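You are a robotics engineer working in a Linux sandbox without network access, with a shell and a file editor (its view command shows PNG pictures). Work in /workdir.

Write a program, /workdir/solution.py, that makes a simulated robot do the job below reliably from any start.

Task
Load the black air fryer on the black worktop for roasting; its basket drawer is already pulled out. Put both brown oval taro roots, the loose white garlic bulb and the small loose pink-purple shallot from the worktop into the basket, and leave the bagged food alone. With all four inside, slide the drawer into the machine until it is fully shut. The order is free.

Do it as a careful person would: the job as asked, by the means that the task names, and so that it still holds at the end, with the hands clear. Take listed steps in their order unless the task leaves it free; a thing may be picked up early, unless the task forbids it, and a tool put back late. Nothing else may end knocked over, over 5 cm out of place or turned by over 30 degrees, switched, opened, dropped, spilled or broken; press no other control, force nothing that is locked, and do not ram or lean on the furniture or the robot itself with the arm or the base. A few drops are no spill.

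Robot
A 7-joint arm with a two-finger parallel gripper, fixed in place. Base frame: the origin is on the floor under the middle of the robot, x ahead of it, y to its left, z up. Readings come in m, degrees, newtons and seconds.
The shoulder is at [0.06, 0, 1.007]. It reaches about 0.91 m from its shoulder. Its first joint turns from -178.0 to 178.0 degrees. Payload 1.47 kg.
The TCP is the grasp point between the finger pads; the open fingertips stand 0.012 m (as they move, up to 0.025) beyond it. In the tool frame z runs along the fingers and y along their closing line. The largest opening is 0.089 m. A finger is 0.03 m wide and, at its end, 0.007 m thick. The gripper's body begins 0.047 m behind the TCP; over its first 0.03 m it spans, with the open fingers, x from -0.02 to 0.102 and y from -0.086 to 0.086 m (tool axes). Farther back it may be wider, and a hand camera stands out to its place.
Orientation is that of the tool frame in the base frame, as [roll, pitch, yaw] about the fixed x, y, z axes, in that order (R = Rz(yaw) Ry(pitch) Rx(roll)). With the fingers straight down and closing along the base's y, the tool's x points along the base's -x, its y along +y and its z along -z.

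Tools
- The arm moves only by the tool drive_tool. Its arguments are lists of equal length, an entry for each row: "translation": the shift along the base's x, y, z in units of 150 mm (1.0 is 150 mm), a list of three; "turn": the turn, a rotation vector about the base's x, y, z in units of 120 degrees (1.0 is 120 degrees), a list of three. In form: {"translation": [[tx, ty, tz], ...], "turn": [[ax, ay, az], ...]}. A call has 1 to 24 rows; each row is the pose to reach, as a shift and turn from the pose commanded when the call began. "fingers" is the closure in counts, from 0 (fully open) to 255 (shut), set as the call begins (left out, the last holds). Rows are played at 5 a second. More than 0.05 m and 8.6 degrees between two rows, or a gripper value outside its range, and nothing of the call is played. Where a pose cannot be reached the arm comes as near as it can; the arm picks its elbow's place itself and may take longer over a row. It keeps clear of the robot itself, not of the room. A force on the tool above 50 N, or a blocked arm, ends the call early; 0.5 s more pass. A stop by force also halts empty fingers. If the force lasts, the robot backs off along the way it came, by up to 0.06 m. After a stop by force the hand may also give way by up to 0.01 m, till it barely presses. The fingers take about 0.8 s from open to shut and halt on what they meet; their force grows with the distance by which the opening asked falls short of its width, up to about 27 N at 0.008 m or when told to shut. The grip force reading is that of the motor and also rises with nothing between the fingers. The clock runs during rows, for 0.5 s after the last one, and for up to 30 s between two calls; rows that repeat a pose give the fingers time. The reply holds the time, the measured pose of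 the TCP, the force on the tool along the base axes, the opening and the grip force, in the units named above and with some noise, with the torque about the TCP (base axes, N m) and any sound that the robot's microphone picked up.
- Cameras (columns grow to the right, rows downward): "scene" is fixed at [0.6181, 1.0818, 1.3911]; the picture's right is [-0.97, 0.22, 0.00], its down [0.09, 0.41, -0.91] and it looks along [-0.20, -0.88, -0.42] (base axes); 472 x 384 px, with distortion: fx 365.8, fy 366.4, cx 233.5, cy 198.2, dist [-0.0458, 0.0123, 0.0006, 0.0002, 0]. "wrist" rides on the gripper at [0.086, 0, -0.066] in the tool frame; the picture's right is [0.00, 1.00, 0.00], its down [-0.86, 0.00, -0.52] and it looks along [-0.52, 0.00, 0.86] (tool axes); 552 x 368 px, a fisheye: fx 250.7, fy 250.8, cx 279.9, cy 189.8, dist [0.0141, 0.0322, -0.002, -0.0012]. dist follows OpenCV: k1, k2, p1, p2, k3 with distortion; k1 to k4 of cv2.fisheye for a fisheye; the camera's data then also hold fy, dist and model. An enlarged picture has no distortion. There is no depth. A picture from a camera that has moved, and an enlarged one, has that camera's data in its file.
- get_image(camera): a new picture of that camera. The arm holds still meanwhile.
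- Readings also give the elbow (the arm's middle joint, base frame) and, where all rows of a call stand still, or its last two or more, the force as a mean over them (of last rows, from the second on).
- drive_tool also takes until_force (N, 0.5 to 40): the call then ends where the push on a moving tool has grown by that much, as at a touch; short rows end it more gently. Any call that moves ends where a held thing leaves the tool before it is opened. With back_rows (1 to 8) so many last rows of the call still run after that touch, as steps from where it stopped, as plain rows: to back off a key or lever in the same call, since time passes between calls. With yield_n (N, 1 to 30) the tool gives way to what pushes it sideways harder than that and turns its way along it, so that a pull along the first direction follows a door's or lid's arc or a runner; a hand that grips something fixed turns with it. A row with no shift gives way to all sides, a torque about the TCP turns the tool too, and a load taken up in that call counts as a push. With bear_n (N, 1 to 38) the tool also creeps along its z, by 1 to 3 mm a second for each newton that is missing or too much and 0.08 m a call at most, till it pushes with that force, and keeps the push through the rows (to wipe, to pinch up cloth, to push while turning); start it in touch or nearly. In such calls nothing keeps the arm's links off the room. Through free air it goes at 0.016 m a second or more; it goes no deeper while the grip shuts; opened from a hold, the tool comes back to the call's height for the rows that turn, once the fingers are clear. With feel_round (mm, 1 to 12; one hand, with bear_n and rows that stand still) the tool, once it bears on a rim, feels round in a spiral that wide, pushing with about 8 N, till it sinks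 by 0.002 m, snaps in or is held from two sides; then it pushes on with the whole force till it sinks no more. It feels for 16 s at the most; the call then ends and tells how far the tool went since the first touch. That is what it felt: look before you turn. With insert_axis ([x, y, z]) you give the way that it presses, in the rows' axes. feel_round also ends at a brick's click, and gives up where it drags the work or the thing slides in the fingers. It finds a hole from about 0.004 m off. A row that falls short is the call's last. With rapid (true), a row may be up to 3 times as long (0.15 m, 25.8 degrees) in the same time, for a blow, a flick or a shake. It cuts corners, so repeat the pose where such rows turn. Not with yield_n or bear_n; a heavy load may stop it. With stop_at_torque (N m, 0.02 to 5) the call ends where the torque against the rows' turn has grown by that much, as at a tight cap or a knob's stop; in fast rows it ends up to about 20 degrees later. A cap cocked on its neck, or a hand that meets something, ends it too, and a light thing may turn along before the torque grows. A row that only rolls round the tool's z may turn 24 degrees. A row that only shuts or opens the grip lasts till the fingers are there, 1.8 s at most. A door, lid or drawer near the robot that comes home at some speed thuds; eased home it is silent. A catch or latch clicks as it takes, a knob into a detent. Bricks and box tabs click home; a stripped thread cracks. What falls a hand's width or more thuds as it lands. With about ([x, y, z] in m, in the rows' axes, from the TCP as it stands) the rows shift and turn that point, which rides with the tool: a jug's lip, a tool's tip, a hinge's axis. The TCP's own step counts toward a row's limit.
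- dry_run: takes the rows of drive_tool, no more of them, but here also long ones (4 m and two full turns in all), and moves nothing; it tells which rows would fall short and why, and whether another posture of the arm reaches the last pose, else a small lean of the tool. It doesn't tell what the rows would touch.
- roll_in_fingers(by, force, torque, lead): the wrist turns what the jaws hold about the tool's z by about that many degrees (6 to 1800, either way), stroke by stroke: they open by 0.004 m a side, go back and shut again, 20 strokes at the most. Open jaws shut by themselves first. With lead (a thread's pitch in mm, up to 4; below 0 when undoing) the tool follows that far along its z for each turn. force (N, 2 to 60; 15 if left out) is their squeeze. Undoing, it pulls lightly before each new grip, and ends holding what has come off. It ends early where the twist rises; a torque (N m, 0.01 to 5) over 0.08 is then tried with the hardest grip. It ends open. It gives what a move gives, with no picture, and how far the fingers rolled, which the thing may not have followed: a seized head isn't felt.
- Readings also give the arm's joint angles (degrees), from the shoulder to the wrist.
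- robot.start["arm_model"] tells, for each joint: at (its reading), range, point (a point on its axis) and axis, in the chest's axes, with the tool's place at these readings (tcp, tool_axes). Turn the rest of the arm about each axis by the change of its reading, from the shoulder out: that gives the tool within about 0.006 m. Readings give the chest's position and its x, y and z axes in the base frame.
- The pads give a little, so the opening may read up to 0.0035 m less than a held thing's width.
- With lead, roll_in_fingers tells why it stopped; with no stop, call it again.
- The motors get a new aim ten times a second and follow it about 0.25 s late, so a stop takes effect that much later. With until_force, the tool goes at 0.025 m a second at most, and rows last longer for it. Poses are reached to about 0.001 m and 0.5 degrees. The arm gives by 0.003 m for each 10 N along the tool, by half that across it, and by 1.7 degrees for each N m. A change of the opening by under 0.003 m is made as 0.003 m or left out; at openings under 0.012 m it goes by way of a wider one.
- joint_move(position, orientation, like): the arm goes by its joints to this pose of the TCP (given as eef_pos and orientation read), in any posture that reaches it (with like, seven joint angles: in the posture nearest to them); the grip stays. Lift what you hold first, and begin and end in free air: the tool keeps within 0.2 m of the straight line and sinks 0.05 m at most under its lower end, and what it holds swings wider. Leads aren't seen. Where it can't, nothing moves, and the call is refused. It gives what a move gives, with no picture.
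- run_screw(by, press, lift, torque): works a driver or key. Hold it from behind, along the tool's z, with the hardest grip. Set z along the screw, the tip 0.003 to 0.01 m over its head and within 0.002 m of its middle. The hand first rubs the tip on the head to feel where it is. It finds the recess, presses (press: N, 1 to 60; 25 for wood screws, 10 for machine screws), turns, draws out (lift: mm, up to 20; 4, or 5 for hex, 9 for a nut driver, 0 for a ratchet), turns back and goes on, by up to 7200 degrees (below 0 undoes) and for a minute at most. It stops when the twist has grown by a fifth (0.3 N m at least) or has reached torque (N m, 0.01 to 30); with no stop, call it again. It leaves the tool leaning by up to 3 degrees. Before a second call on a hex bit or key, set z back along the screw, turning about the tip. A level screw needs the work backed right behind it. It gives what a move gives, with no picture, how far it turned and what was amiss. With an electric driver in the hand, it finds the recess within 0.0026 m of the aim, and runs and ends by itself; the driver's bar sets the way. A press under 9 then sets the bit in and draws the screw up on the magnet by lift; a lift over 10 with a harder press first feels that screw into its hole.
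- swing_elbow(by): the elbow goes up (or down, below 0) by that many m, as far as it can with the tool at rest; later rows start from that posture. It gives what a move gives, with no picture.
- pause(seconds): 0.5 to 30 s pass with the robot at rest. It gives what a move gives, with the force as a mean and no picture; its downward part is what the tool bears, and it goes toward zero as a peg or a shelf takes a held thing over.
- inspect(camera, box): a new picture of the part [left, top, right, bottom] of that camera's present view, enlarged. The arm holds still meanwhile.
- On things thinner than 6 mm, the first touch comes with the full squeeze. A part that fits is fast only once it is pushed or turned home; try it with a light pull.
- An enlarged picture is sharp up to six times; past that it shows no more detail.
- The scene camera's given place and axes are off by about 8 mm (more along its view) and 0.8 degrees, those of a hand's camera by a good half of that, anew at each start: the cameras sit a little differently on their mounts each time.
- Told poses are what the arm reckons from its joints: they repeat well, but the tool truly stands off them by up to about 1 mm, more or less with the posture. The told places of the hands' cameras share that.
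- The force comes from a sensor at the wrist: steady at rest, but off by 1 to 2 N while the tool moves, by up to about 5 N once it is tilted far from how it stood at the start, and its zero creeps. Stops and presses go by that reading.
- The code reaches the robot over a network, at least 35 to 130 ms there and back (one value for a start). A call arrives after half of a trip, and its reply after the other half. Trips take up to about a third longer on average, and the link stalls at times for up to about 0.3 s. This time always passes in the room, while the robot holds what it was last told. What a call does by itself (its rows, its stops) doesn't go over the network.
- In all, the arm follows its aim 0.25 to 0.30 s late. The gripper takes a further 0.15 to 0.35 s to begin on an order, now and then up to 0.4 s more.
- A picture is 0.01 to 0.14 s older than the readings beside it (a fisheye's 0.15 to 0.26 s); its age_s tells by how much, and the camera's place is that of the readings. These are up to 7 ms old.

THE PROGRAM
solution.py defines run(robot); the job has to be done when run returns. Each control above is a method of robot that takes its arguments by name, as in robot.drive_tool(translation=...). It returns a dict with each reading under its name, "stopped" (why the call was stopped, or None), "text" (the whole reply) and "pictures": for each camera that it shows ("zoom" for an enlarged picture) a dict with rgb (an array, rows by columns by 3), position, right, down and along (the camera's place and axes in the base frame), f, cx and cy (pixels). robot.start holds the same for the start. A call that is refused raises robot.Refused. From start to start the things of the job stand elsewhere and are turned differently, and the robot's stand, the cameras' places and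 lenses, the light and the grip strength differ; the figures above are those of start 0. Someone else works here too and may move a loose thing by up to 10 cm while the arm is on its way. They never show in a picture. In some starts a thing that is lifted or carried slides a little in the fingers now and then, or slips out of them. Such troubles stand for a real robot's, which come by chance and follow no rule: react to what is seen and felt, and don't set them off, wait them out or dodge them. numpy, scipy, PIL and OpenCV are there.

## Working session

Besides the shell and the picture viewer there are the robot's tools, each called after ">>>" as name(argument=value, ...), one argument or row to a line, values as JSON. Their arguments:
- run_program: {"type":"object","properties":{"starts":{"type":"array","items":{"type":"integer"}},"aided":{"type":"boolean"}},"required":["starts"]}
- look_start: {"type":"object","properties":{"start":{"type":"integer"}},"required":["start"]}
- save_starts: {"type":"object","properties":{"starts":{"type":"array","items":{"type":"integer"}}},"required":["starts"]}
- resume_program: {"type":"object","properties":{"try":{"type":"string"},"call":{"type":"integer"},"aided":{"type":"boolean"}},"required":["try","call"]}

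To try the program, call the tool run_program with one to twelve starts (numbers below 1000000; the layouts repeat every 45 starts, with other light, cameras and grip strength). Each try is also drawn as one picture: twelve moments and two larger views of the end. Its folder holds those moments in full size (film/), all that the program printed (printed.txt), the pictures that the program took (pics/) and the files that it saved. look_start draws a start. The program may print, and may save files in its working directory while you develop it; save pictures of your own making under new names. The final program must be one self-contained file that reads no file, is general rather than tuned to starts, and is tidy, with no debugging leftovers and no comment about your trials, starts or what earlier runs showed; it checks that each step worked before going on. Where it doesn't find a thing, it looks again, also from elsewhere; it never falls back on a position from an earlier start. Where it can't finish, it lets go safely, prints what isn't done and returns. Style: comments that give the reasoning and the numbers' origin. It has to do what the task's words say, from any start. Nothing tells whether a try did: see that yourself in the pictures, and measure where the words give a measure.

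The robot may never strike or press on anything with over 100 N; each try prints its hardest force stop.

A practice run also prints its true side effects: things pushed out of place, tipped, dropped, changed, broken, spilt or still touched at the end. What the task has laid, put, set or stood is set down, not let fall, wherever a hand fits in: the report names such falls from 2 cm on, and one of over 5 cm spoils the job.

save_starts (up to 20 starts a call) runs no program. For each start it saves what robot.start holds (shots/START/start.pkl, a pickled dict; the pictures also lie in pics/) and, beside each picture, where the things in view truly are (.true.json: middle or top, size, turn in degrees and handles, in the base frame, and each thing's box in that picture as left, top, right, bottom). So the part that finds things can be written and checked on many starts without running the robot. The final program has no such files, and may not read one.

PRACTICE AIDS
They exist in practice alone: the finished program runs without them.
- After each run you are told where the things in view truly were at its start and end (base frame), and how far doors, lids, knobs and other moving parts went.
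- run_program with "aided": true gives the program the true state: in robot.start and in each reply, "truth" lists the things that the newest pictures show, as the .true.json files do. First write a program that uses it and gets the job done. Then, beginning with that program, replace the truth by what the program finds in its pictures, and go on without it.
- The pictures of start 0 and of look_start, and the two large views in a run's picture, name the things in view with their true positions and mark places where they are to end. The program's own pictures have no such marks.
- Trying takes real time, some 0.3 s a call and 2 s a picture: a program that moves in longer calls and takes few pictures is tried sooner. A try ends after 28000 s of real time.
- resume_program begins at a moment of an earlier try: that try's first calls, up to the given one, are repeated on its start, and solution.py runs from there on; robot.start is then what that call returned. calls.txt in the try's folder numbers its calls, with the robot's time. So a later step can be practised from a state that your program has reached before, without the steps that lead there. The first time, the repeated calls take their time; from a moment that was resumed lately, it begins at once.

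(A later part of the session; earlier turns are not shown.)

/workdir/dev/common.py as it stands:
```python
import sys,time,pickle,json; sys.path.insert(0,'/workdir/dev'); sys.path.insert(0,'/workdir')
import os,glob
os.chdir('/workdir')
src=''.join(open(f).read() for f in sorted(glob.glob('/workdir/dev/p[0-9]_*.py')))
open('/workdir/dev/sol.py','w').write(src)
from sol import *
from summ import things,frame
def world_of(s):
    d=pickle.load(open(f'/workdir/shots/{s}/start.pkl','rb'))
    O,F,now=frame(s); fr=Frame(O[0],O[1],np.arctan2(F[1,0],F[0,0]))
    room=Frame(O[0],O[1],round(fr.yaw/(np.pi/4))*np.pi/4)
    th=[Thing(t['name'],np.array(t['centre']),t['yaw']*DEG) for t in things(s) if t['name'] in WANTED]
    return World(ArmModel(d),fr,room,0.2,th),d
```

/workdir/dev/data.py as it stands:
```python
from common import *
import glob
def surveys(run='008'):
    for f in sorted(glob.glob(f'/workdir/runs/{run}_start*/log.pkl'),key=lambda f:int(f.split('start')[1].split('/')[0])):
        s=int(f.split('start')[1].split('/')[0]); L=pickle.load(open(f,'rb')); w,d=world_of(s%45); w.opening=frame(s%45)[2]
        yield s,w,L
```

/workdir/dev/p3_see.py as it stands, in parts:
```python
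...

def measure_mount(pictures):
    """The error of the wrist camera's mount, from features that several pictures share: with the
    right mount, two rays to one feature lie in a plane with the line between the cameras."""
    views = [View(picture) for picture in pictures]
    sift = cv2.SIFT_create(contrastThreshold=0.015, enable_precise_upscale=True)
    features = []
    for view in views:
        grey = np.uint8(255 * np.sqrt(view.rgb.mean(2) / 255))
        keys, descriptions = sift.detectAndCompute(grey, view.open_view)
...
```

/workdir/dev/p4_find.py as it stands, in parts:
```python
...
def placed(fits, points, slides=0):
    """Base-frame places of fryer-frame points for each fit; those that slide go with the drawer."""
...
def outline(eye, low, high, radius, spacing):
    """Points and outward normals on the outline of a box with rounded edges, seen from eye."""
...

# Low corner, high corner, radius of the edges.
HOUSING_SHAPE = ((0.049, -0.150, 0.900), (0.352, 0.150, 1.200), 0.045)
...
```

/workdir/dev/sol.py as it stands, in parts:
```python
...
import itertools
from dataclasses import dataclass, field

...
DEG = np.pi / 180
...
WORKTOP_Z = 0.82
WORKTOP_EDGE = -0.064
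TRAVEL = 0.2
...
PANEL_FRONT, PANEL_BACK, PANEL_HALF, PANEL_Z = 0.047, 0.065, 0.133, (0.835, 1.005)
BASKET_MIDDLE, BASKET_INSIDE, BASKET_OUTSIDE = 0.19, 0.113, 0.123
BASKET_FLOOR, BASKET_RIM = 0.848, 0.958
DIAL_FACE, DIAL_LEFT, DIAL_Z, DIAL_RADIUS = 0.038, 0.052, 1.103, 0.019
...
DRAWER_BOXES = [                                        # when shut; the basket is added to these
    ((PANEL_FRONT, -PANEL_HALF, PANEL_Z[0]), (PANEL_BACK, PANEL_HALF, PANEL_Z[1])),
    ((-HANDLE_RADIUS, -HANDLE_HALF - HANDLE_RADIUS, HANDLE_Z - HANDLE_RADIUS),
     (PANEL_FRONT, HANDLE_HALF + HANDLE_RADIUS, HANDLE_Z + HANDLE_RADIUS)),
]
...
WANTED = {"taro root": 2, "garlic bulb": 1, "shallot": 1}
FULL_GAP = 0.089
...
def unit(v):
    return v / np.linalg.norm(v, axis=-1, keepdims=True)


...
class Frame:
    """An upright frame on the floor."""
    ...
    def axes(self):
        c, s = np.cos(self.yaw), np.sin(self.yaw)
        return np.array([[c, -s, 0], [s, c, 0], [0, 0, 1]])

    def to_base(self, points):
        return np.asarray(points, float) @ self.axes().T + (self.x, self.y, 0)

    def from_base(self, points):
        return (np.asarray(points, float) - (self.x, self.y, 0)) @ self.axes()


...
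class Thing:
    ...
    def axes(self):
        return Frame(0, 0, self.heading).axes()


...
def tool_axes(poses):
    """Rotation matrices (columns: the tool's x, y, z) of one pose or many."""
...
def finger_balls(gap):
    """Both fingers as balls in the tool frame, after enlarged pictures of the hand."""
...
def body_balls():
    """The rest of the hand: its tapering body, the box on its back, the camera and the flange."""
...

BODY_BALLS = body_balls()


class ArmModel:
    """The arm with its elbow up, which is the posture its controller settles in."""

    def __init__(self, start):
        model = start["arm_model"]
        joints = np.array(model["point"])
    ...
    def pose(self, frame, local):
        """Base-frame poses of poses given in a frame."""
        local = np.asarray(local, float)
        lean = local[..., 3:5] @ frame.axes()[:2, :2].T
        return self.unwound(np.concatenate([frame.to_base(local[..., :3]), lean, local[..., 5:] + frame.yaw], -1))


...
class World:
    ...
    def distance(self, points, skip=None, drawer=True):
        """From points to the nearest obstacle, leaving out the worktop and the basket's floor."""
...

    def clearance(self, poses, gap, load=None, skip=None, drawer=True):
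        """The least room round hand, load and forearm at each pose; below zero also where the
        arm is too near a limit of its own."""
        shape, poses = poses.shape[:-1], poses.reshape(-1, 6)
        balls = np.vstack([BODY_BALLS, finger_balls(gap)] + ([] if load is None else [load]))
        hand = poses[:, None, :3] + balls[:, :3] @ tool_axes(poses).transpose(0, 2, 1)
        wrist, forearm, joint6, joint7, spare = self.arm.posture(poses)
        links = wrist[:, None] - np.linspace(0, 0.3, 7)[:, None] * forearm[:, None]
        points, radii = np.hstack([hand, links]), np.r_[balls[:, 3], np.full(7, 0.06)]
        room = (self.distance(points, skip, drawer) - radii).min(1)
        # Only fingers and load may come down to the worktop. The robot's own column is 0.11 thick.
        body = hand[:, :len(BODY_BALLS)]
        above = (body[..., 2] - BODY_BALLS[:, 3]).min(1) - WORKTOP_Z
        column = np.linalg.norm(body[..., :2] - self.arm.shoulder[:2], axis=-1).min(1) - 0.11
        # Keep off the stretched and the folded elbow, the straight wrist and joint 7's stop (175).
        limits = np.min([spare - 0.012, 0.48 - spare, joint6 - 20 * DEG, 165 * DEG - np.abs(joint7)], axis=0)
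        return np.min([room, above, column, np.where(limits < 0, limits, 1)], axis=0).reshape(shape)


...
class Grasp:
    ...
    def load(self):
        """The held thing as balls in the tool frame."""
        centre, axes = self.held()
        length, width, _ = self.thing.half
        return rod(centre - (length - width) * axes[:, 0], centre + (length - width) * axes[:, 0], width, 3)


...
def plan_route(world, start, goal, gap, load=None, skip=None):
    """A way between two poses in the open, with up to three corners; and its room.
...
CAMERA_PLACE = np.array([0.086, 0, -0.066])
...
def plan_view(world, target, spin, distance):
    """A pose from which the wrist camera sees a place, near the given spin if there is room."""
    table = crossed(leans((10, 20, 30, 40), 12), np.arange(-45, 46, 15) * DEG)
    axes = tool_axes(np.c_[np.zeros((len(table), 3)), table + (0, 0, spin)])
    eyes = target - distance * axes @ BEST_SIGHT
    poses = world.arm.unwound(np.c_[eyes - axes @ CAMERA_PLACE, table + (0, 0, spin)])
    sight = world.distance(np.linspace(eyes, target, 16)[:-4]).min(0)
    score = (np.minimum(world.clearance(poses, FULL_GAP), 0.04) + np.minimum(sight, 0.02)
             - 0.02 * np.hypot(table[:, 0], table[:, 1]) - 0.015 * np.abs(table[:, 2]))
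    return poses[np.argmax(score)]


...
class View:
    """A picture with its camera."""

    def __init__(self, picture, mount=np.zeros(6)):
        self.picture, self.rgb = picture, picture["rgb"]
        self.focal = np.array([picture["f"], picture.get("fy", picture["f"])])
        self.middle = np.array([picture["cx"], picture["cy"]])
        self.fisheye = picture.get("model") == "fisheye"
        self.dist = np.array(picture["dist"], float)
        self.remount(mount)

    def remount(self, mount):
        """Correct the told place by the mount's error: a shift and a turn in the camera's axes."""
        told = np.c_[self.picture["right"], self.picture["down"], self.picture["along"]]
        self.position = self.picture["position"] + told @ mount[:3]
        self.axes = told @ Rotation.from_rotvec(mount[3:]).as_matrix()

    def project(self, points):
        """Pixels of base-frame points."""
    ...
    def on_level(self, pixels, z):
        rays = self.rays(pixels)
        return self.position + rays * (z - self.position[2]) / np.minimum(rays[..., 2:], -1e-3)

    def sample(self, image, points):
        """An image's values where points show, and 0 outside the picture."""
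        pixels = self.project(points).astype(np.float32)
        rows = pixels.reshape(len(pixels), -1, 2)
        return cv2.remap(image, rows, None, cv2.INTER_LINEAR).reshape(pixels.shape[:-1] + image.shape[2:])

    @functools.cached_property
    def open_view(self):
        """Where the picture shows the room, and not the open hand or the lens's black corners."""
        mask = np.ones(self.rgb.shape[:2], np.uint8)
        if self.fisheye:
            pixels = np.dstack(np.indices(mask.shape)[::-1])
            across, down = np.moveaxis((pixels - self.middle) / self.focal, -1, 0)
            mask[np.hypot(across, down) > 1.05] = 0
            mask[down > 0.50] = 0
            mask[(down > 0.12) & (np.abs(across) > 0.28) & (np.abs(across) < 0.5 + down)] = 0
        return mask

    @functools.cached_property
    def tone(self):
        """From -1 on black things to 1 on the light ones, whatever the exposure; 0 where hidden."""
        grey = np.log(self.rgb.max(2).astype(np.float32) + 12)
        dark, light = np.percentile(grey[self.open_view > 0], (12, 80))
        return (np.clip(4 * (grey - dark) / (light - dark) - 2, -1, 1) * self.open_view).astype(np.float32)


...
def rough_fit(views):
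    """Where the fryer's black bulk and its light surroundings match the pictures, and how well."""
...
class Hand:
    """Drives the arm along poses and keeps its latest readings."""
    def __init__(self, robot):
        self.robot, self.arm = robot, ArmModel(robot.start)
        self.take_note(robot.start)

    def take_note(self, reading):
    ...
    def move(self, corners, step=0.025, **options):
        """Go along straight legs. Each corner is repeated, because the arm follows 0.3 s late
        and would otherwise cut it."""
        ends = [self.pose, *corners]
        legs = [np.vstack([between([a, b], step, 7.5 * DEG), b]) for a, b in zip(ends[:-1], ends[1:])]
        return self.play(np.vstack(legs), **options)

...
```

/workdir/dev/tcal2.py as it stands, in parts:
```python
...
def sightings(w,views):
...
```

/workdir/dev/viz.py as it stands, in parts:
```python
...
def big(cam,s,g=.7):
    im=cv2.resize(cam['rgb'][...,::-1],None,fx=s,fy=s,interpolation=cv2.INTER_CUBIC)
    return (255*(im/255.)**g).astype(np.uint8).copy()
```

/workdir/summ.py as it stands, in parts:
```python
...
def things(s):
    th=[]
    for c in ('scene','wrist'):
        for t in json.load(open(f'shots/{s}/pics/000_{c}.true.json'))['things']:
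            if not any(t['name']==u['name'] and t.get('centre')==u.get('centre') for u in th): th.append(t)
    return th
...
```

View /workdir/v/a.png

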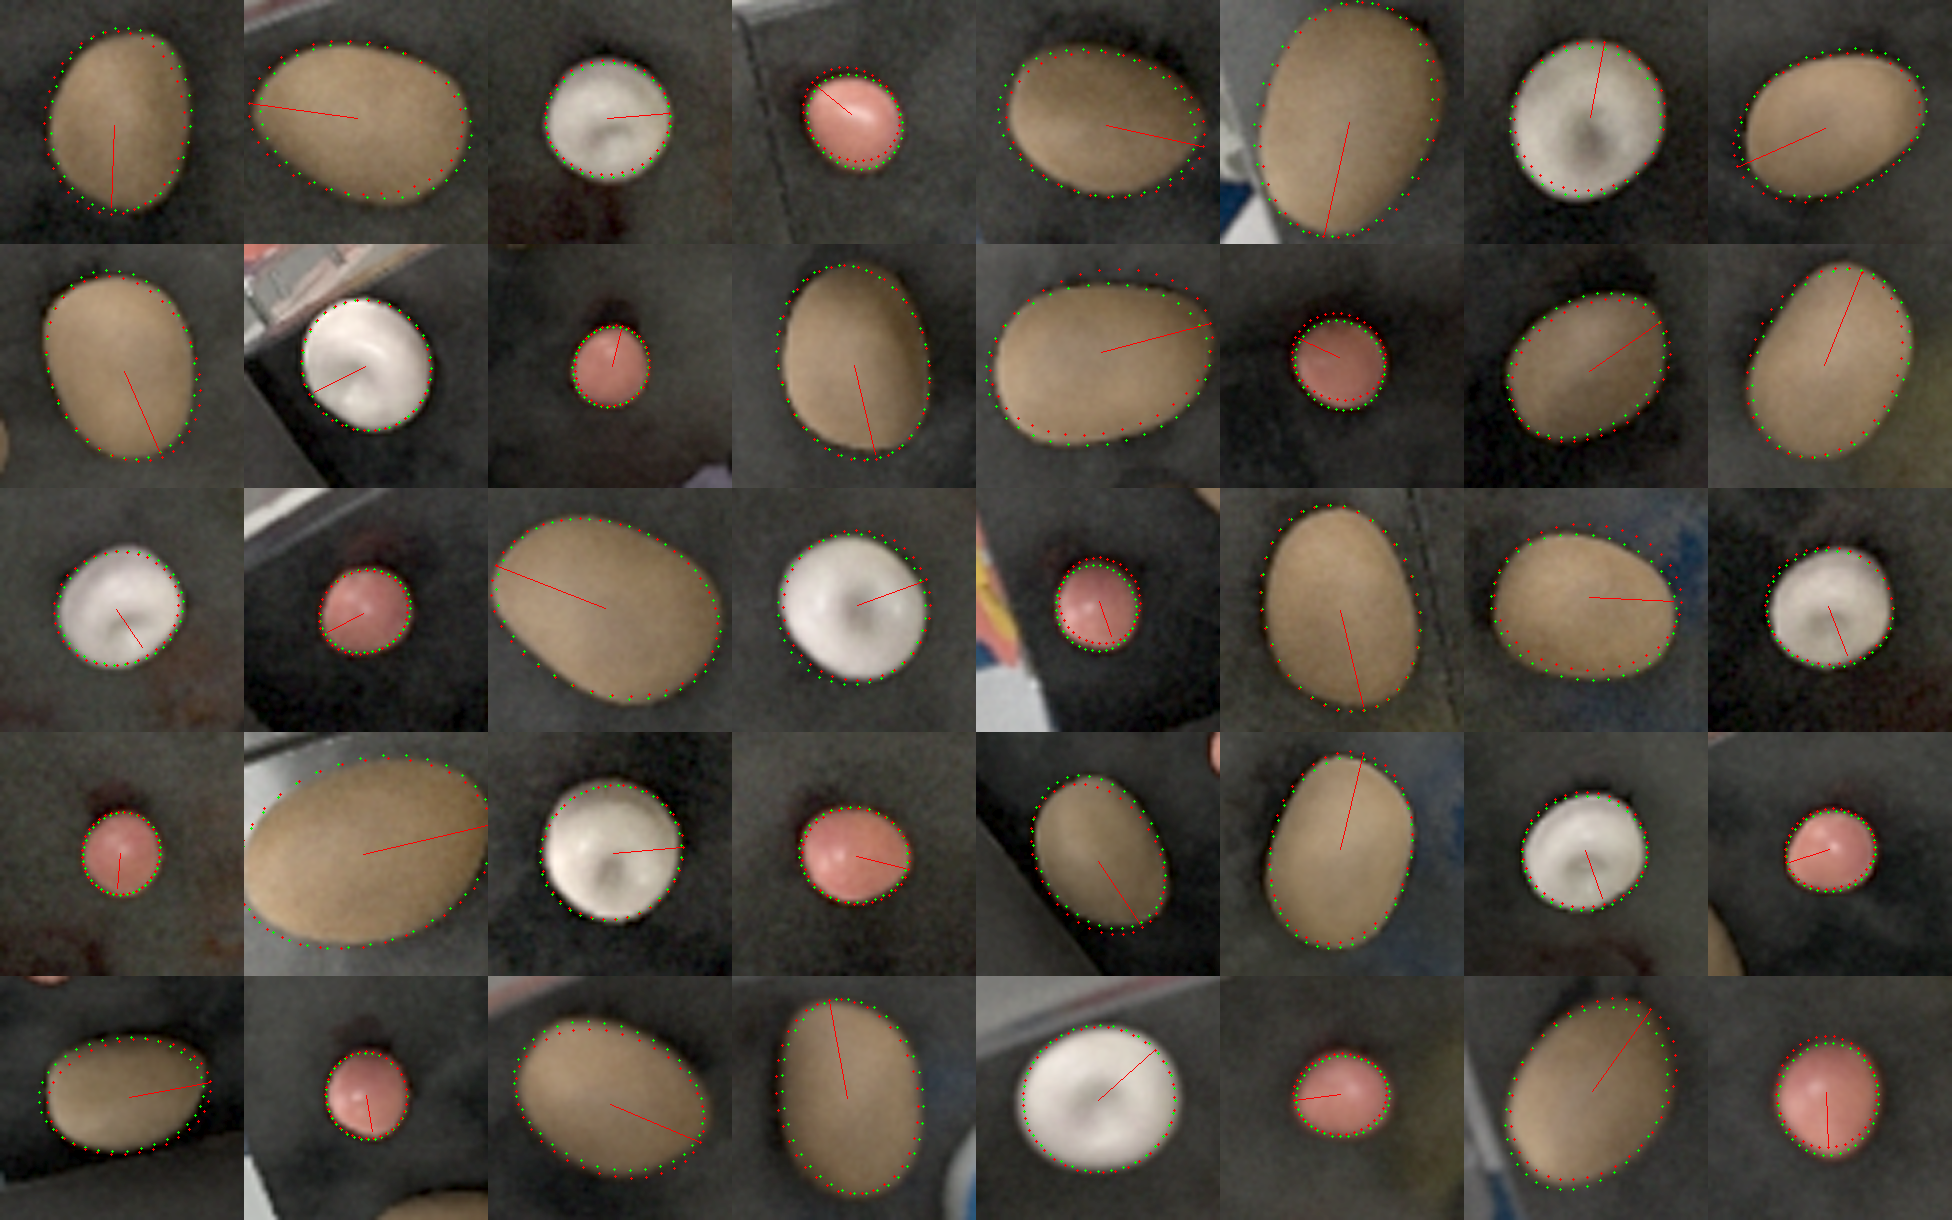

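```bash
cd /workdir && cat > dev/tcal4.py <<'E'
from tcal2 import *
S=[]
for s,w,L in surveys('008'):
    # order as in the run's truth
    th=[t for t in L[0][2] if t['name'] in WANTED]
    for _,_,tr in L[1:]:
        if tr and len([t for t in tr if t['name'] in WANTED])==4: th=[t for t in tr if t['name'] in WANTED]
    w.things=[Thing(t['name'],np.array(t['centre']),t['yaw']*DEG) for t in th]
    views=[View(p['wrist']) for _,p,_ in L]; S.append((s,w,views,sightings(w,views)))
    if s==0: print(th)
def res(x):
    off=x[:12].reshape(4,3); out=[]
    for k,(s,w,views,O) in enumerate(S):
        m=x[12+6*k:18+6*k]
        for v in views: v.remount(m)
        out+=[(views[i].project(w.things[j].centre+w.things[j].axes()@off[j])-u)/.4 for i,j,u in O]+[m/sig]
    return np.concatenate(out)
r=optimize.least_squares(res,np.zeros(12+6*len(S)),x_scale=np.r_[[.002]*12,np.tile(sig,len(S))],loss='soft_l1')
print(r.x[:12].reshape(4,3)*1000,np.sqrt((r.fun**2).mean())*.4); M=r.x[12:].reshape(-1,6)
np.set_printoptions(precision=2); print(np.c_[[s[0] for s in S],M[:,:3]*1000,M[:,3:]/DEG])
pickle.dump({s[0]:m for s,m in zip(S,M)},open('dev/mounts008.pkl','wb'))
E
python dev/tcal4.py
```

```text
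[{'name': 'taro root', 'centre': [0.543, 0.347, 0.841], 'size': [0.064, 0.046, 0.042], 'yaw': -30.0, 'tilt': 0, 'foot_top_z': [0.82, 0.862]}, {'name': 'taro root', 'centre': [0.52, 0.473, 0.841], 'size': [0.064, 0.046, 0.042], 'yaw': -119.0, 'tilt': 0, 'foot_top_z': [0.82, 0.862]}, {'name': 'garlic bulb', 'centre': [0.639, 0.398, 0.837], 'size': [0.046, 0.046, 0.034], 'yaw': 73.0, 'tilt': 0, 'foot_top_z': [0.82, 0.854]}, {'name': 'shallot', 'centre': [0.521, 0.573, 0.833], 'size': [0.032, 0.028, 0.026], 'yaw': -141.0, 'tilt': 0, 'foot_top_z': [0.82, 0.846]}]
[[-1.5  0.7 -3.2]
 [-1.5 -1.1  0.3]
 [-0.5  1.1  0.9]
 [-0.6  0.4 -0.6]] 0.6074337708273685
[[  0.    -0.36  -1.89   4.66  -0.24  -0.18   0.3 ]
 [  1.     5.86  -6.25  -0.6   -0.47  -0.18   0.02]
 [  2.     2.86  -0.29  -3.01  -0.55  -0.93  -0.02]
 [  8.     2.44  -1.27  10.12   0.03  -0.48  -0.28]
 [ 15.    -2.33  -3.96  -6.24  -0.26   0.14   0.21]
 [ 16.    -0.81  -0.18  -6.31  -0.46  -0.75   0.05]
 [ 22.    -3.6    1.65   0.98  -0.06   0.22  -0.03]
 [ 23.     6.14   0.26   6.24   0.3   -0.48  -0.1 ]
 [ 26.     1.16   2.22   2.18  -0.53   0.05  -0.3 ]
 [ 32.     1.28  -2.79   2.03  -0.38  -0.32   0.03]
 [ 36.    -0.02  -1.27   1.65  -0.73  -0.6   -0.2 ]
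 [ 41.     2.57  -1.77 -11.63   0.31  -0.26   0.09]]
```

```bash
cd /workdir && python - <<'E'
s=open('dev/p3_see.py').read()
i=s.index('def measure_mount'); open('dev/old_sift.py','w').write(s[i:]); open('dev/p3_see.py','w').write(s[:i])
s=open('dev/p4_find.py').read()
s=s[:s.index('# Low corner, high corner, radius of the edges.')]
s+='''# Low corner, high corner, radius of the edges; what it goes with; 1 if darker than its ground.
FRYER, DRAWER, WORKTOP = range(3)
OUTLINED = [
    ((0.049, -0.150, 0.900), (0.352, 0.150, 1.200), 0.045, FRYER, 1),
    ((WORKTOP_EDGE, -0.20, WORKTOP_Z - 0.025), (0.9, 0.65, WORKTOP_Z), 0.002, WORKTOP, 1),
    (*DRAWER_BOXES[0], 0.006, DRAWER, 1),
    ((PANEL_BACK, -BASKET_OUTSIDE, 0.843), (0.31, BASKET_OUTSIDE, BASKET_RIM), 0.012, DRAWER, 1),
    ((-0.008, -0.053, 0.947), (0.008, 0.053, 0.963), 0.008, DRAWER, -1),
    ((0.002, -0.063, 0.947), (0.045, -0.047, 0.963), 0.008, DRAWER, -1),
    ((0.002, 0.047, 0.947), (0.045, 0.063, 0.963), 0.008, DRAWER, -1),
]


def marks_for(view, fit, shapes=OUTLINED):
    """Rows of point, normal toward the lighter side, and part."""
    eye = Frame(*fit[:3]).from_base(view.position)
    rows = []
    for k, (*shape, part, darker) in enumerate(shapes):
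        found = outline(eye + ((part == DRAWER) * fit[3], 0, 0), *shape, 0.01)
        rows.append(np.c_[found[:, :3], darker * found[:, 3:], np.full(len(found), part), np.full(len(found), k)])
    angles = np.arange(16) * 22.5 * DEG
    spokes = np.c_[0 * angles, np.cos(angles), np.sin(angles)]
    for side in (-1, 1):
        rows.append(np.c_[(DIAL_FACE, side * DIAL_LEFT, DIAL_Z) + DIAL_RADIUS * spokes, -spokes, np.full(16, FRYER), np.full(16, 9)])
    rows = np.vstack(rows)
    return rows[(rows[:, 6] != WORKTOP) | (rows[:, 0] < WORKTOP_EDGE + 0.004)]


'''
open('dev/p4_find.py','w').write(s)
E
cat > dev/tmarks.py <<'E'
from data import *
from viz import big
M=pickle.load(open('dev/mounts008.pkl','rb'))
for s,w,L in surveys('008'):
    if s!=int(sys.argv[1]): continue
    fit=np.array([w.fryer.x,w.fryer.y,w.fryer.yaw,w.opening]); ims=[]
    for tag,p,_ in [L[int(k)] for k in sys.argv[2:]]:
        v=View(p['wrist'],M[s]); S=2; im=big(v.picture,S,.55); m=marks_for(v,fit)
        for u,k in zip(v.project(placed(fit[None],m[:,:3],m[:,6]==DRAWER)[0]),m[:,7]): cv2.circle(im,tuple(np.int32(np.round((u+.5)*S-.5))),1,[(0,0,255),(0,255,0),(0,255,255),(255,0,255)][int(k)%4],-1)
        ims.append(im)
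    cv2.imwrite('v/a.png',np.vstack([np.hstack(ims[:2]),np.hstack(ims[2:4])]))
E
python dev/tmarks.py 8 2 3 4 6
```

```text
(no output)
```

View /workdir/v/a.png

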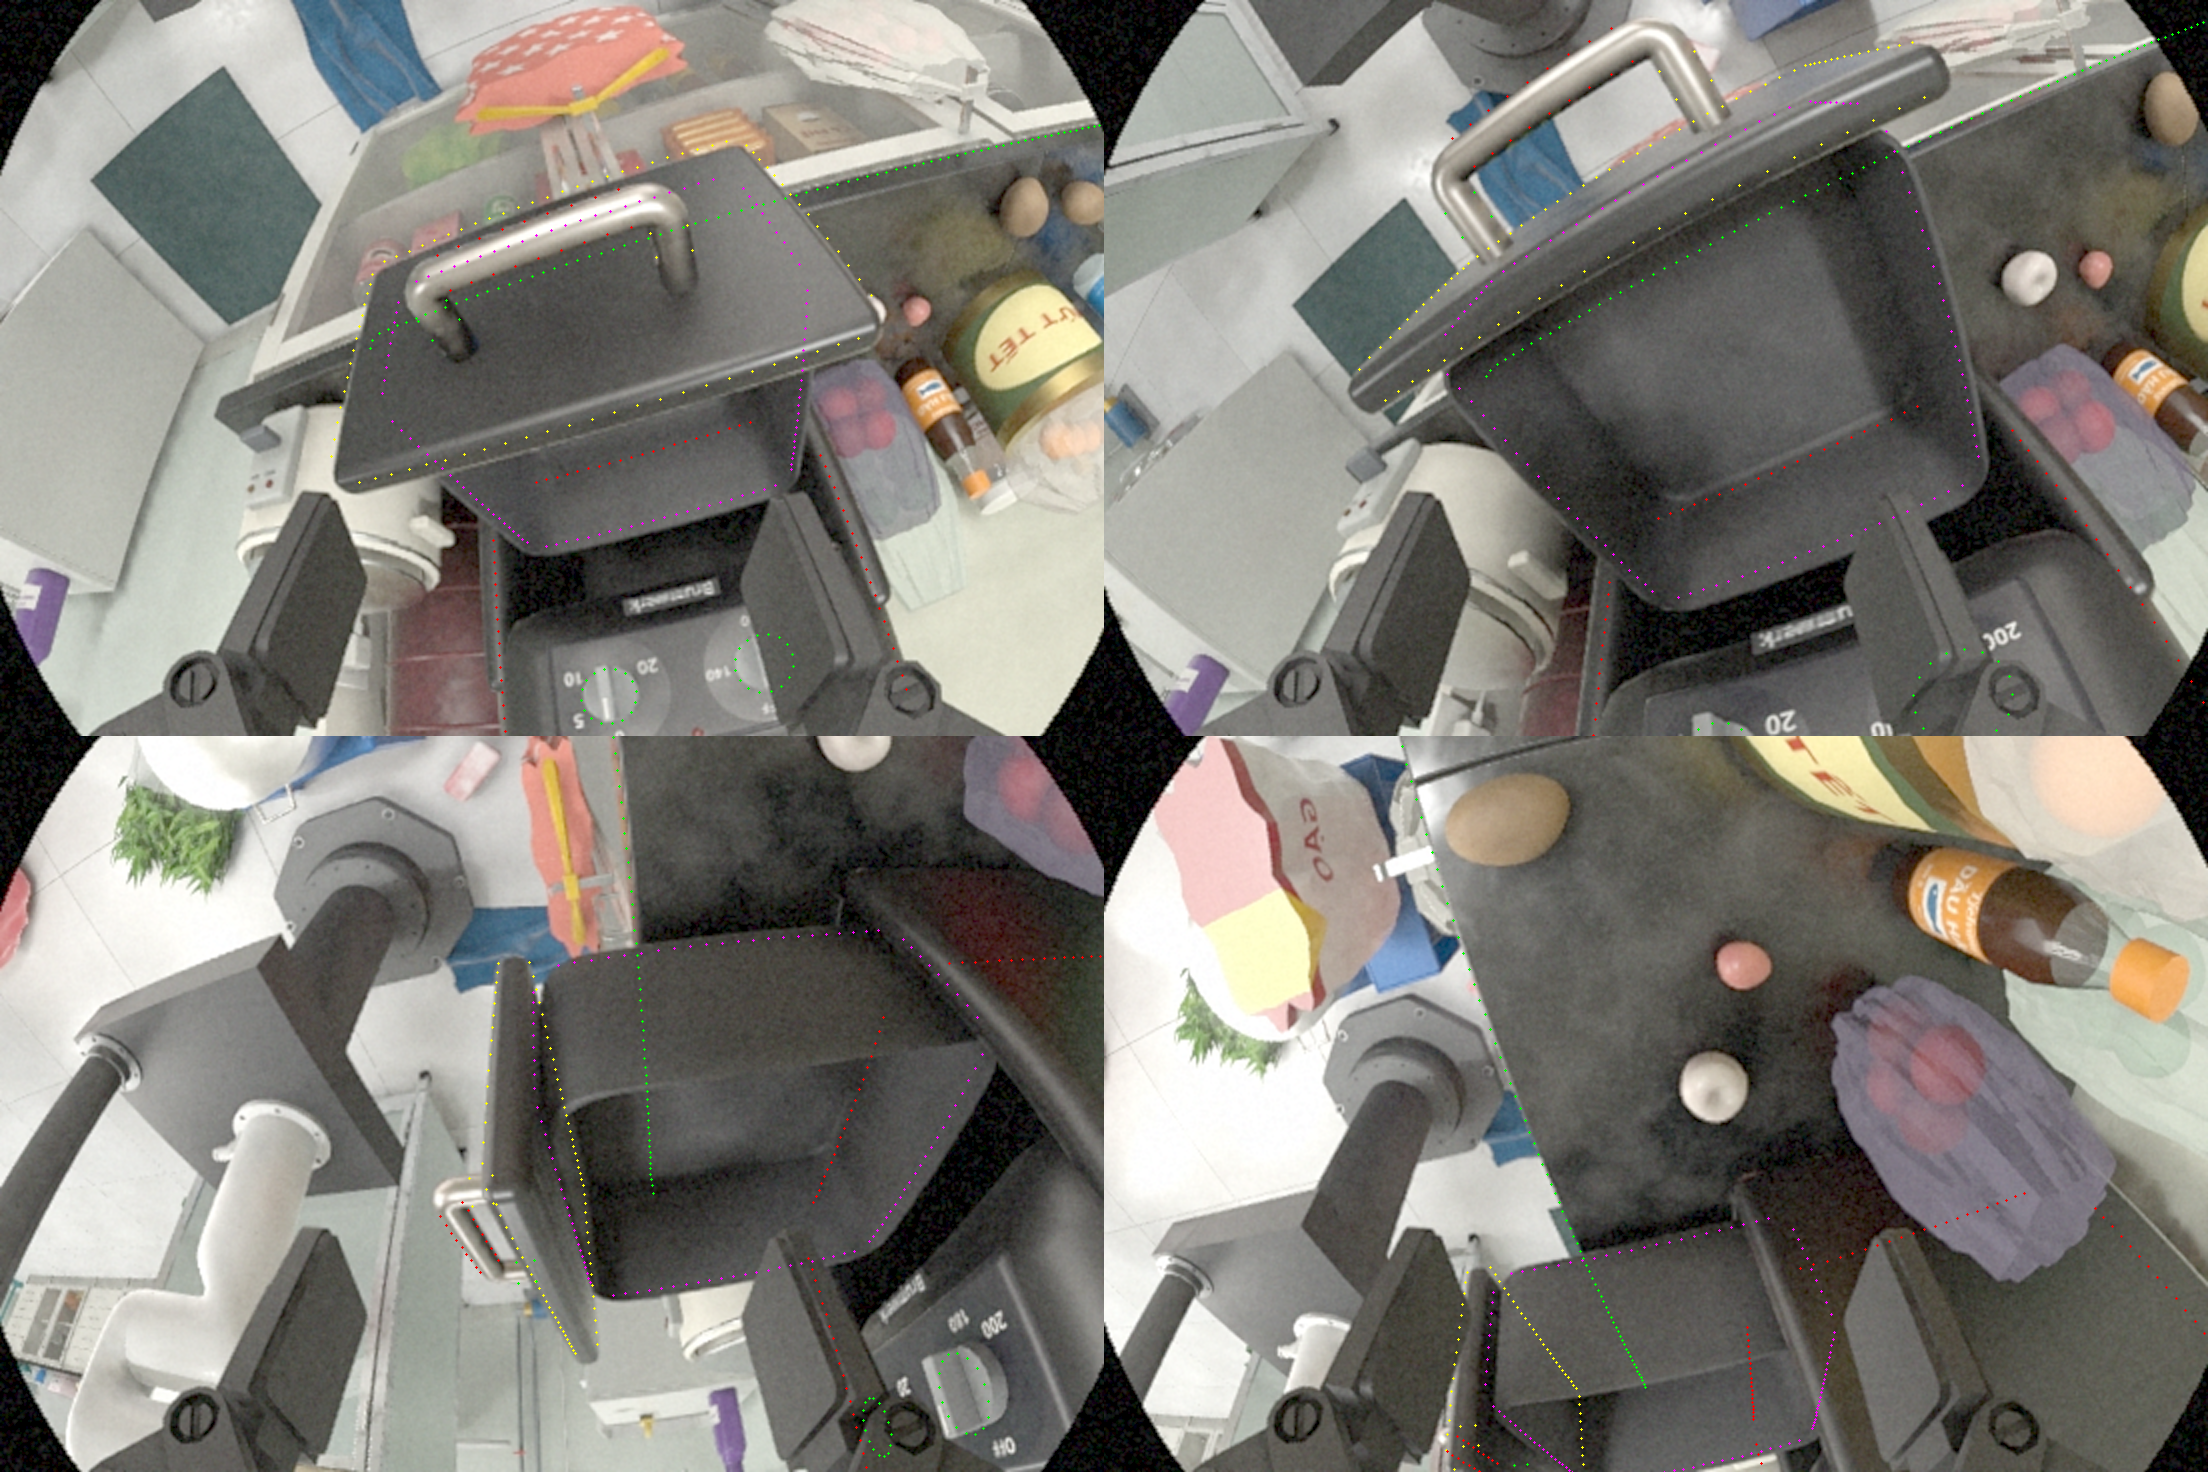

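```bash
cd /workdir && cat > dev/tcov.py <<'E'
from data import *
np.set_printoptions(suppress=True,precision=1,linewidth=200)
sig=np.r_[0.004,0.004,0.007,np.full(3,0.4*DEG)]
rng=np.random.default_rng(0)
def pic(d,pose):
    p=dict(d['pictures']['wrist']); A=tool_axes(pose)
    p['position']=pose[:3]+A@CAMERA_PLACE; p['right']=A@[0,1,0]; p['down']=A@unit(np.array([-.86,0,-.52])); p['along']=A@unit(np.array([-.52,0,.86])); return p
sets={'A':[(160,.34,.33),(80,.30,.30)],'B':[(160,.34,.33),(80,.30,.33),(0,.30,.33)],'C':[(160,.34,.33),(80,.28,.36),(-20,.28,.33)],'D':[(160,.30,.33),(-20,.30,.33)],'E':[(160,.34,.33),(70,.28,.36),(-20,.28,.33),(-110,.28,.33)]}
for name,vs in sets.items():
  E=[];N=[];room=[];sp=[]
  for s in range(0,45,2):
    w,d=world_of(s); fr=w.fryer
    poses=[w.arm.pose(fr,[-.22,0,1.10,-20*DEG,0,160*DEG])]+[plan_view(w,fr.to_base([.04,l,.84]),fr.yaw+a*DEG,di) for a,di,l in vs]
    room.append(min(w.clearance(p,FULL_GAP) for p in poses)); sp.append([(p[5]-fr.yaw)/DEG for p in poses])
    for rep in range(3):
        m=sig*rng.standard_normal(6); dz=rng.standard_normal(4)*.0012
        O=[]; views=[View(pic(d,p)) for p in poses]
        for i,p in enumerate(poses):
            v=View(pic(d,p+np.r_[rng.standard_normal(3)*.0004,rng.standard_normal(3)*.05*DEG]),m)
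            for j,t in enumerate(w.things):
                u=v.project(t.centre+(0,0,dz[j]))+.25*rng.standard_normal(2); x,y=u.astype(int)
                if 20<x<530 and 20<y<340 and v.open_view[y-15:y+15,x-15:x+15].all() and w.distance(np.linspace(v.position,t.centre,30),skip=t).min()>.012: O.append((i,j,u))
        def res2(x):
            for v in views: v.remount(x[:6])
            return np.concatenate([views[i].project(w.things[j].centre+np.r_[x[6+2*j:8+2*j],0])-u for i,j,u in O])
        x=optimize.least_squares(lambda x:np.r_[res2(x)/.6,x[:6]/sig,x[6:]/.1],np.zeros(14),x_scale=np.r_[sig,[.003]*8]).x
        t=w.things[0]; hp=pic(d,w.arm.pose(fr,np.r_[fr.from_base(t.centre)+(0,0,.075),0,0,2]))
        e1=View(hp,x[:6]).on_level(View(hp,m).project(t.centre),t.centre[2])-t.centre
        H=fr.to_base([-.2,0,.955]); hp=pic(d,poses[0]); e2=View(hp,x[:6]).on_level(View(hp,m).project(H),H[2])-H
        E.append([np.linalg.norm(e1),np.linalg.norm(e2)]); N.append(len(O))
  E=np.array(E)*1000; print(name,'hover/handle mean',E.mean(0),'max',E.max(0),np.mean(N),min(N),round(min(room),3),np.min(sp,0),np.max(sp,0))
E
python dev/tcov.py
```

```text
Traceback (most recent call last):
  File "/workdir/dev/tcov.py", line 31, in <module>
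    E=np.array(E)*1000; print(name,'hover/handle mean',E.mean(0),'max',E.max(0),np.mean(N),min(N),round(min(room),3),np.min(sp,0),np.max(sp,0))
                                                                                                  ~~~~~^^^^^^^^^^^^^
TypeError: type numpy.ndarray doesn't define __round__ method
```

```bash
cd /workdir && sed -i 's/round(min(room),3)/round(float(min(room)),3)/' dev/tcov.py && python dev/tcov.py
```

```text
A hover/handle mean [1.5 1.1] max [4.  2.4] 9.391304347826088 7 0.035 [160. 160.  80.] [160. 160.  80.]
B hover/handle mean [1.  0.8] max [4.1 2. ] 13.53623188405797 11 0.035 [160. 160.  80.  -0.] [160. 160.  80.   0.]
C hover/handle mean [1.  0.7] max [3.2 1.7] 13.27536231884058 9 0.035 [160. 160.  80. -20.] [160. 160.  80. -20.]
D hover/handle mean [1.1 0.8] max [2.2 2. ] 9.53623188405797 7 0.035 [160. 160. -20.] [160. 160. -20.]
E hover/handle mean [1.  0.7] max [2.1 1.8] 16.144927536231883 10 0.035 [ 160.  160.   70.  -20. -110.] [ 160.  160.   70.  -20. -110.]
```

```bash
cd /workdir && python - <<'E'
s=open('dev/p3_see.py').read()
s=s.replace('''    """A picture with its camera."""

    def __init__(self, picture, mount=np.zeros(6)):
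        self.picture, self.rgb = picture, picture["rgb"]
''','''    """A picture with its camera. hand holds the balls (base frame) of the hand in front of it."""

    def __init__(self, picture, hand=np.zeros((0, 4)), mount=np.zeros(6)):
        self.picture, self.rgb, self.hand = picture, picture["rgb"], hand
''')
i=s.index('    @functools.cached_property\n    def open_view'); j=s.index('    @functools.cached_property\n    def tone')
s=s[:i]+'''    @functools.cached_property
    def pixels(self):
        return np.dstack(np.indices(self.rgb.shape[:2])[::-1])

    @functools.cached_property
    def open_view(self):
        """1 where the picture shows the room, 0 on the hand and the fisheye's black corners."""
        mask = np.float32(np.linalg.norm((self.pixels - self.middle) / self.focal, axis=-1) < 1.08)
        for *centre, radius in self.hand:
            offset = centre - self.position
            if offset @ self.axes[:, 2] > 0.02:
                size = self.focal[0] * (radius + 0.004) / np.linalg.norm(offset)
                cv2.circle(mask, np.int32(self.project(np.array(centre))), int(size), 0, -1)
        return mask

'''+s[j:]
s=s.replace("return (np.clip(4 * (grey - dark) / (light - dark) - 2, -1, 1) * self.open_view).astype(np.float32)","return np.float32(np.clip(4 * (grey - dark) / (light - dark) - 2, -1, 1) * self.open_view)")
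open('dev/p3_see.py','w').write(s)

s=open('dev/p2_plan.py').read()
s=s.replace('''        balls = np.vstack([BODY_BALLS, finger_balls(gap)] + ([] if load is None else [load]))
        hand = poses[:, None, :3] + balls[:, :3] @ tool_axes(poses).transpose(0, 2, 1)
''','''        hand, radii = hand_balls(poses, gap, load)
''').replace("np.r_[balls[:, 3], np.full(7, 0.06)]","np.r_[radii, np.full(7, 0.06)]")
s=s.replace('''    def clearance(self, poses''','''    def sight(self, eyes, target):
        """The room round the lines of sight to a place, short of their last quarter."""
        return replace(self, things=[]).distance(np.linspace(eyes, target, 32)[:-4]).min(0)

    def clearance(self, poses''')
s=s.replace('"""The room round the lines of sight to a place, short of their last quarter."""','"""The room round the lines of sight to a place, leaving out their last eighth."""')
s=s.replace("    sight = world.distance(np.linspace(eyes, target, 16)[:-4]).min(0)\n","")
s=s.replace("np.minimum(sight, 0.02)","np.minimum(world.sight(eyes, target), 0.02)")
open('dev/p2_plan.py','w').write(s)

s=open('dev/p1_model.py').read()
s=s.replace("from dataclasses import dataclass, field","from dataclasses import dataclass, field, replace")
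s=s.replace('''BODY_BALLS = body_balls()
''','''BODY_BALLS = body_balls()


def hand_balls(poses, gap, load=None):
    """Base-frame centres of the balls of hand and load at each pose, and their radii."""
    balls = np.vstack([BODY_BALLS, finger_balls(gap)] + ([] if load is None else [load]))
    return poses[..., None, :3] + balls[:, :3] @ np.swapaxes(tool_axes(poses), -1, -2), balls[:, 3]
''')
open('dev/p1_model.py','w').write(s)

s=open('dev/p6_hand.py').read()
s=s.replace('''        self.take_note(robot.start)
''','''        self.mount = np.zeros(6)
        self.take_note(robot.start)
''')
s=s.rstrip('\n')+'''

    def raise_elbow(self):
        """Long moves let the elbow drift aside, where the plans don't expect it."""
        self.take_note(self.robot.swing_elbow(by=0.3))

    def view(self, reply=None):
        """The wrist camera's view in a reply, or else a new one."""
        reply = reply or self.robot.get_image(camera="wrist")
        return View(reply["pictures"]["wrist"], np.column_stack(hand_balls(self.pose, self.gap)), self.mount)


'''
open('dev/p6_hand.py','w').write(s)
E
cat > dev/survey.py <<'E'
import pickle
def run(robot):
    hand=Hand(robot); log=[]
    dr=[t for t in robot.start['truth'] if t['name']=='air fryer drawer'][0]
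    h=np.array(dr['handles'][0]); ax=-np.array(dr['axis']); yaw=np.arctan2(ax[1],ax[0]); O=h+ax*dr['now']
    fr=Frame(O[0],O[1],yaw)
    views=[View(robot.start['pictures']['scene']),hand.view(robot.start)]
    fit,_=rough_fit(views)
    rough=Frame(*fit[:3])
    log+=[('start',v.picture,v.hand) for v in views]
    def look(tag,w,pose):
        route,room=plan_route(w,hand.pose,pose,FULL_GAP)
        ok=hand.move(route); e0=hand.reading['elbow']; t0=hand.reading['t']
        if tag not in('rough','front'):
            try: hand.raise_elbow()
            except robot.Refused as e: print('refused',e)
        v=hand.view()
        if tag=='top': print(tag,ok,round(room,3),e0,hand.reading['elbow'],round(hand.reading['t']-t0,1),hand.reading['text'][:200].replace('\n','|'))
        elif not ok or room<.02: print(tag,ok,room)
        log.append((tag,v.picture,v.hand))
    w=World(hand.arm,rough,rough,TRAVEL)
    look('rough',w,hand.arm.pose(rough,[-.21,0.10,1.12,-33*DEG,0,160*DEG]))
    w=World(hand.arm,fr,fr,dr['now'])
    look('front',w,hand.arm.pose(fr,[-.21,0.10,1.12,-33*DEG,0,160*DEG]))
    look('top',w,plan_view(w,fr.to_base([.04,.33,.84]),fr.yaw+160*DEG,.34))
    look('top2',w,plan_view(w,fr.to_base([.04,.36,.84]),fr.yaw+80*DEG,.28))
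    look('top3',w,plan_view(w,fr.to_base([.04,.33,.84]),fr.yaw-20*DEG,.28))
    look('basket',w,hand.arm.pose(fr,[-.08,0.02,1.10,0,0,140*DEG]))
    pickle.dump(log,open('log.pkl','wb'))
E
python dev/common.py && cat dev/sol.py dev/survey.py > solution.py && python - <<'E'
import sys; sys.path.insert(0,'/workdir/dev')
from common import *
print([round(float(w.clearance(w.arm.pose(w.fryer,[-.21,0.10,1.12,-33*DEG,0,160*DEG]),FULL_GAP)),3) for w in (world_of(s)[0] for s in range(45))])
E
```

```text
[0.115, 0.115, 0.115, 0.115, 0.115, 0.087, 0.115, 0.115, 0.115, 0.115, 0.115, 0.115, 0.087, 0.115, 0.087, 0.115, 0.104, 0.115, 0.069, 0.087, 0.101, 0.087, 0.087, 0.084, 0.104, 0.087, 0.115, 0.115, 0.115, 0.115, 0.086, 0.086, 0.091, 0.115, 0.104, 0.087, 0.115, 0.069, 0.115, 0.115, 0.086, 0.115, 0.086, 0.087, 0.115]
```

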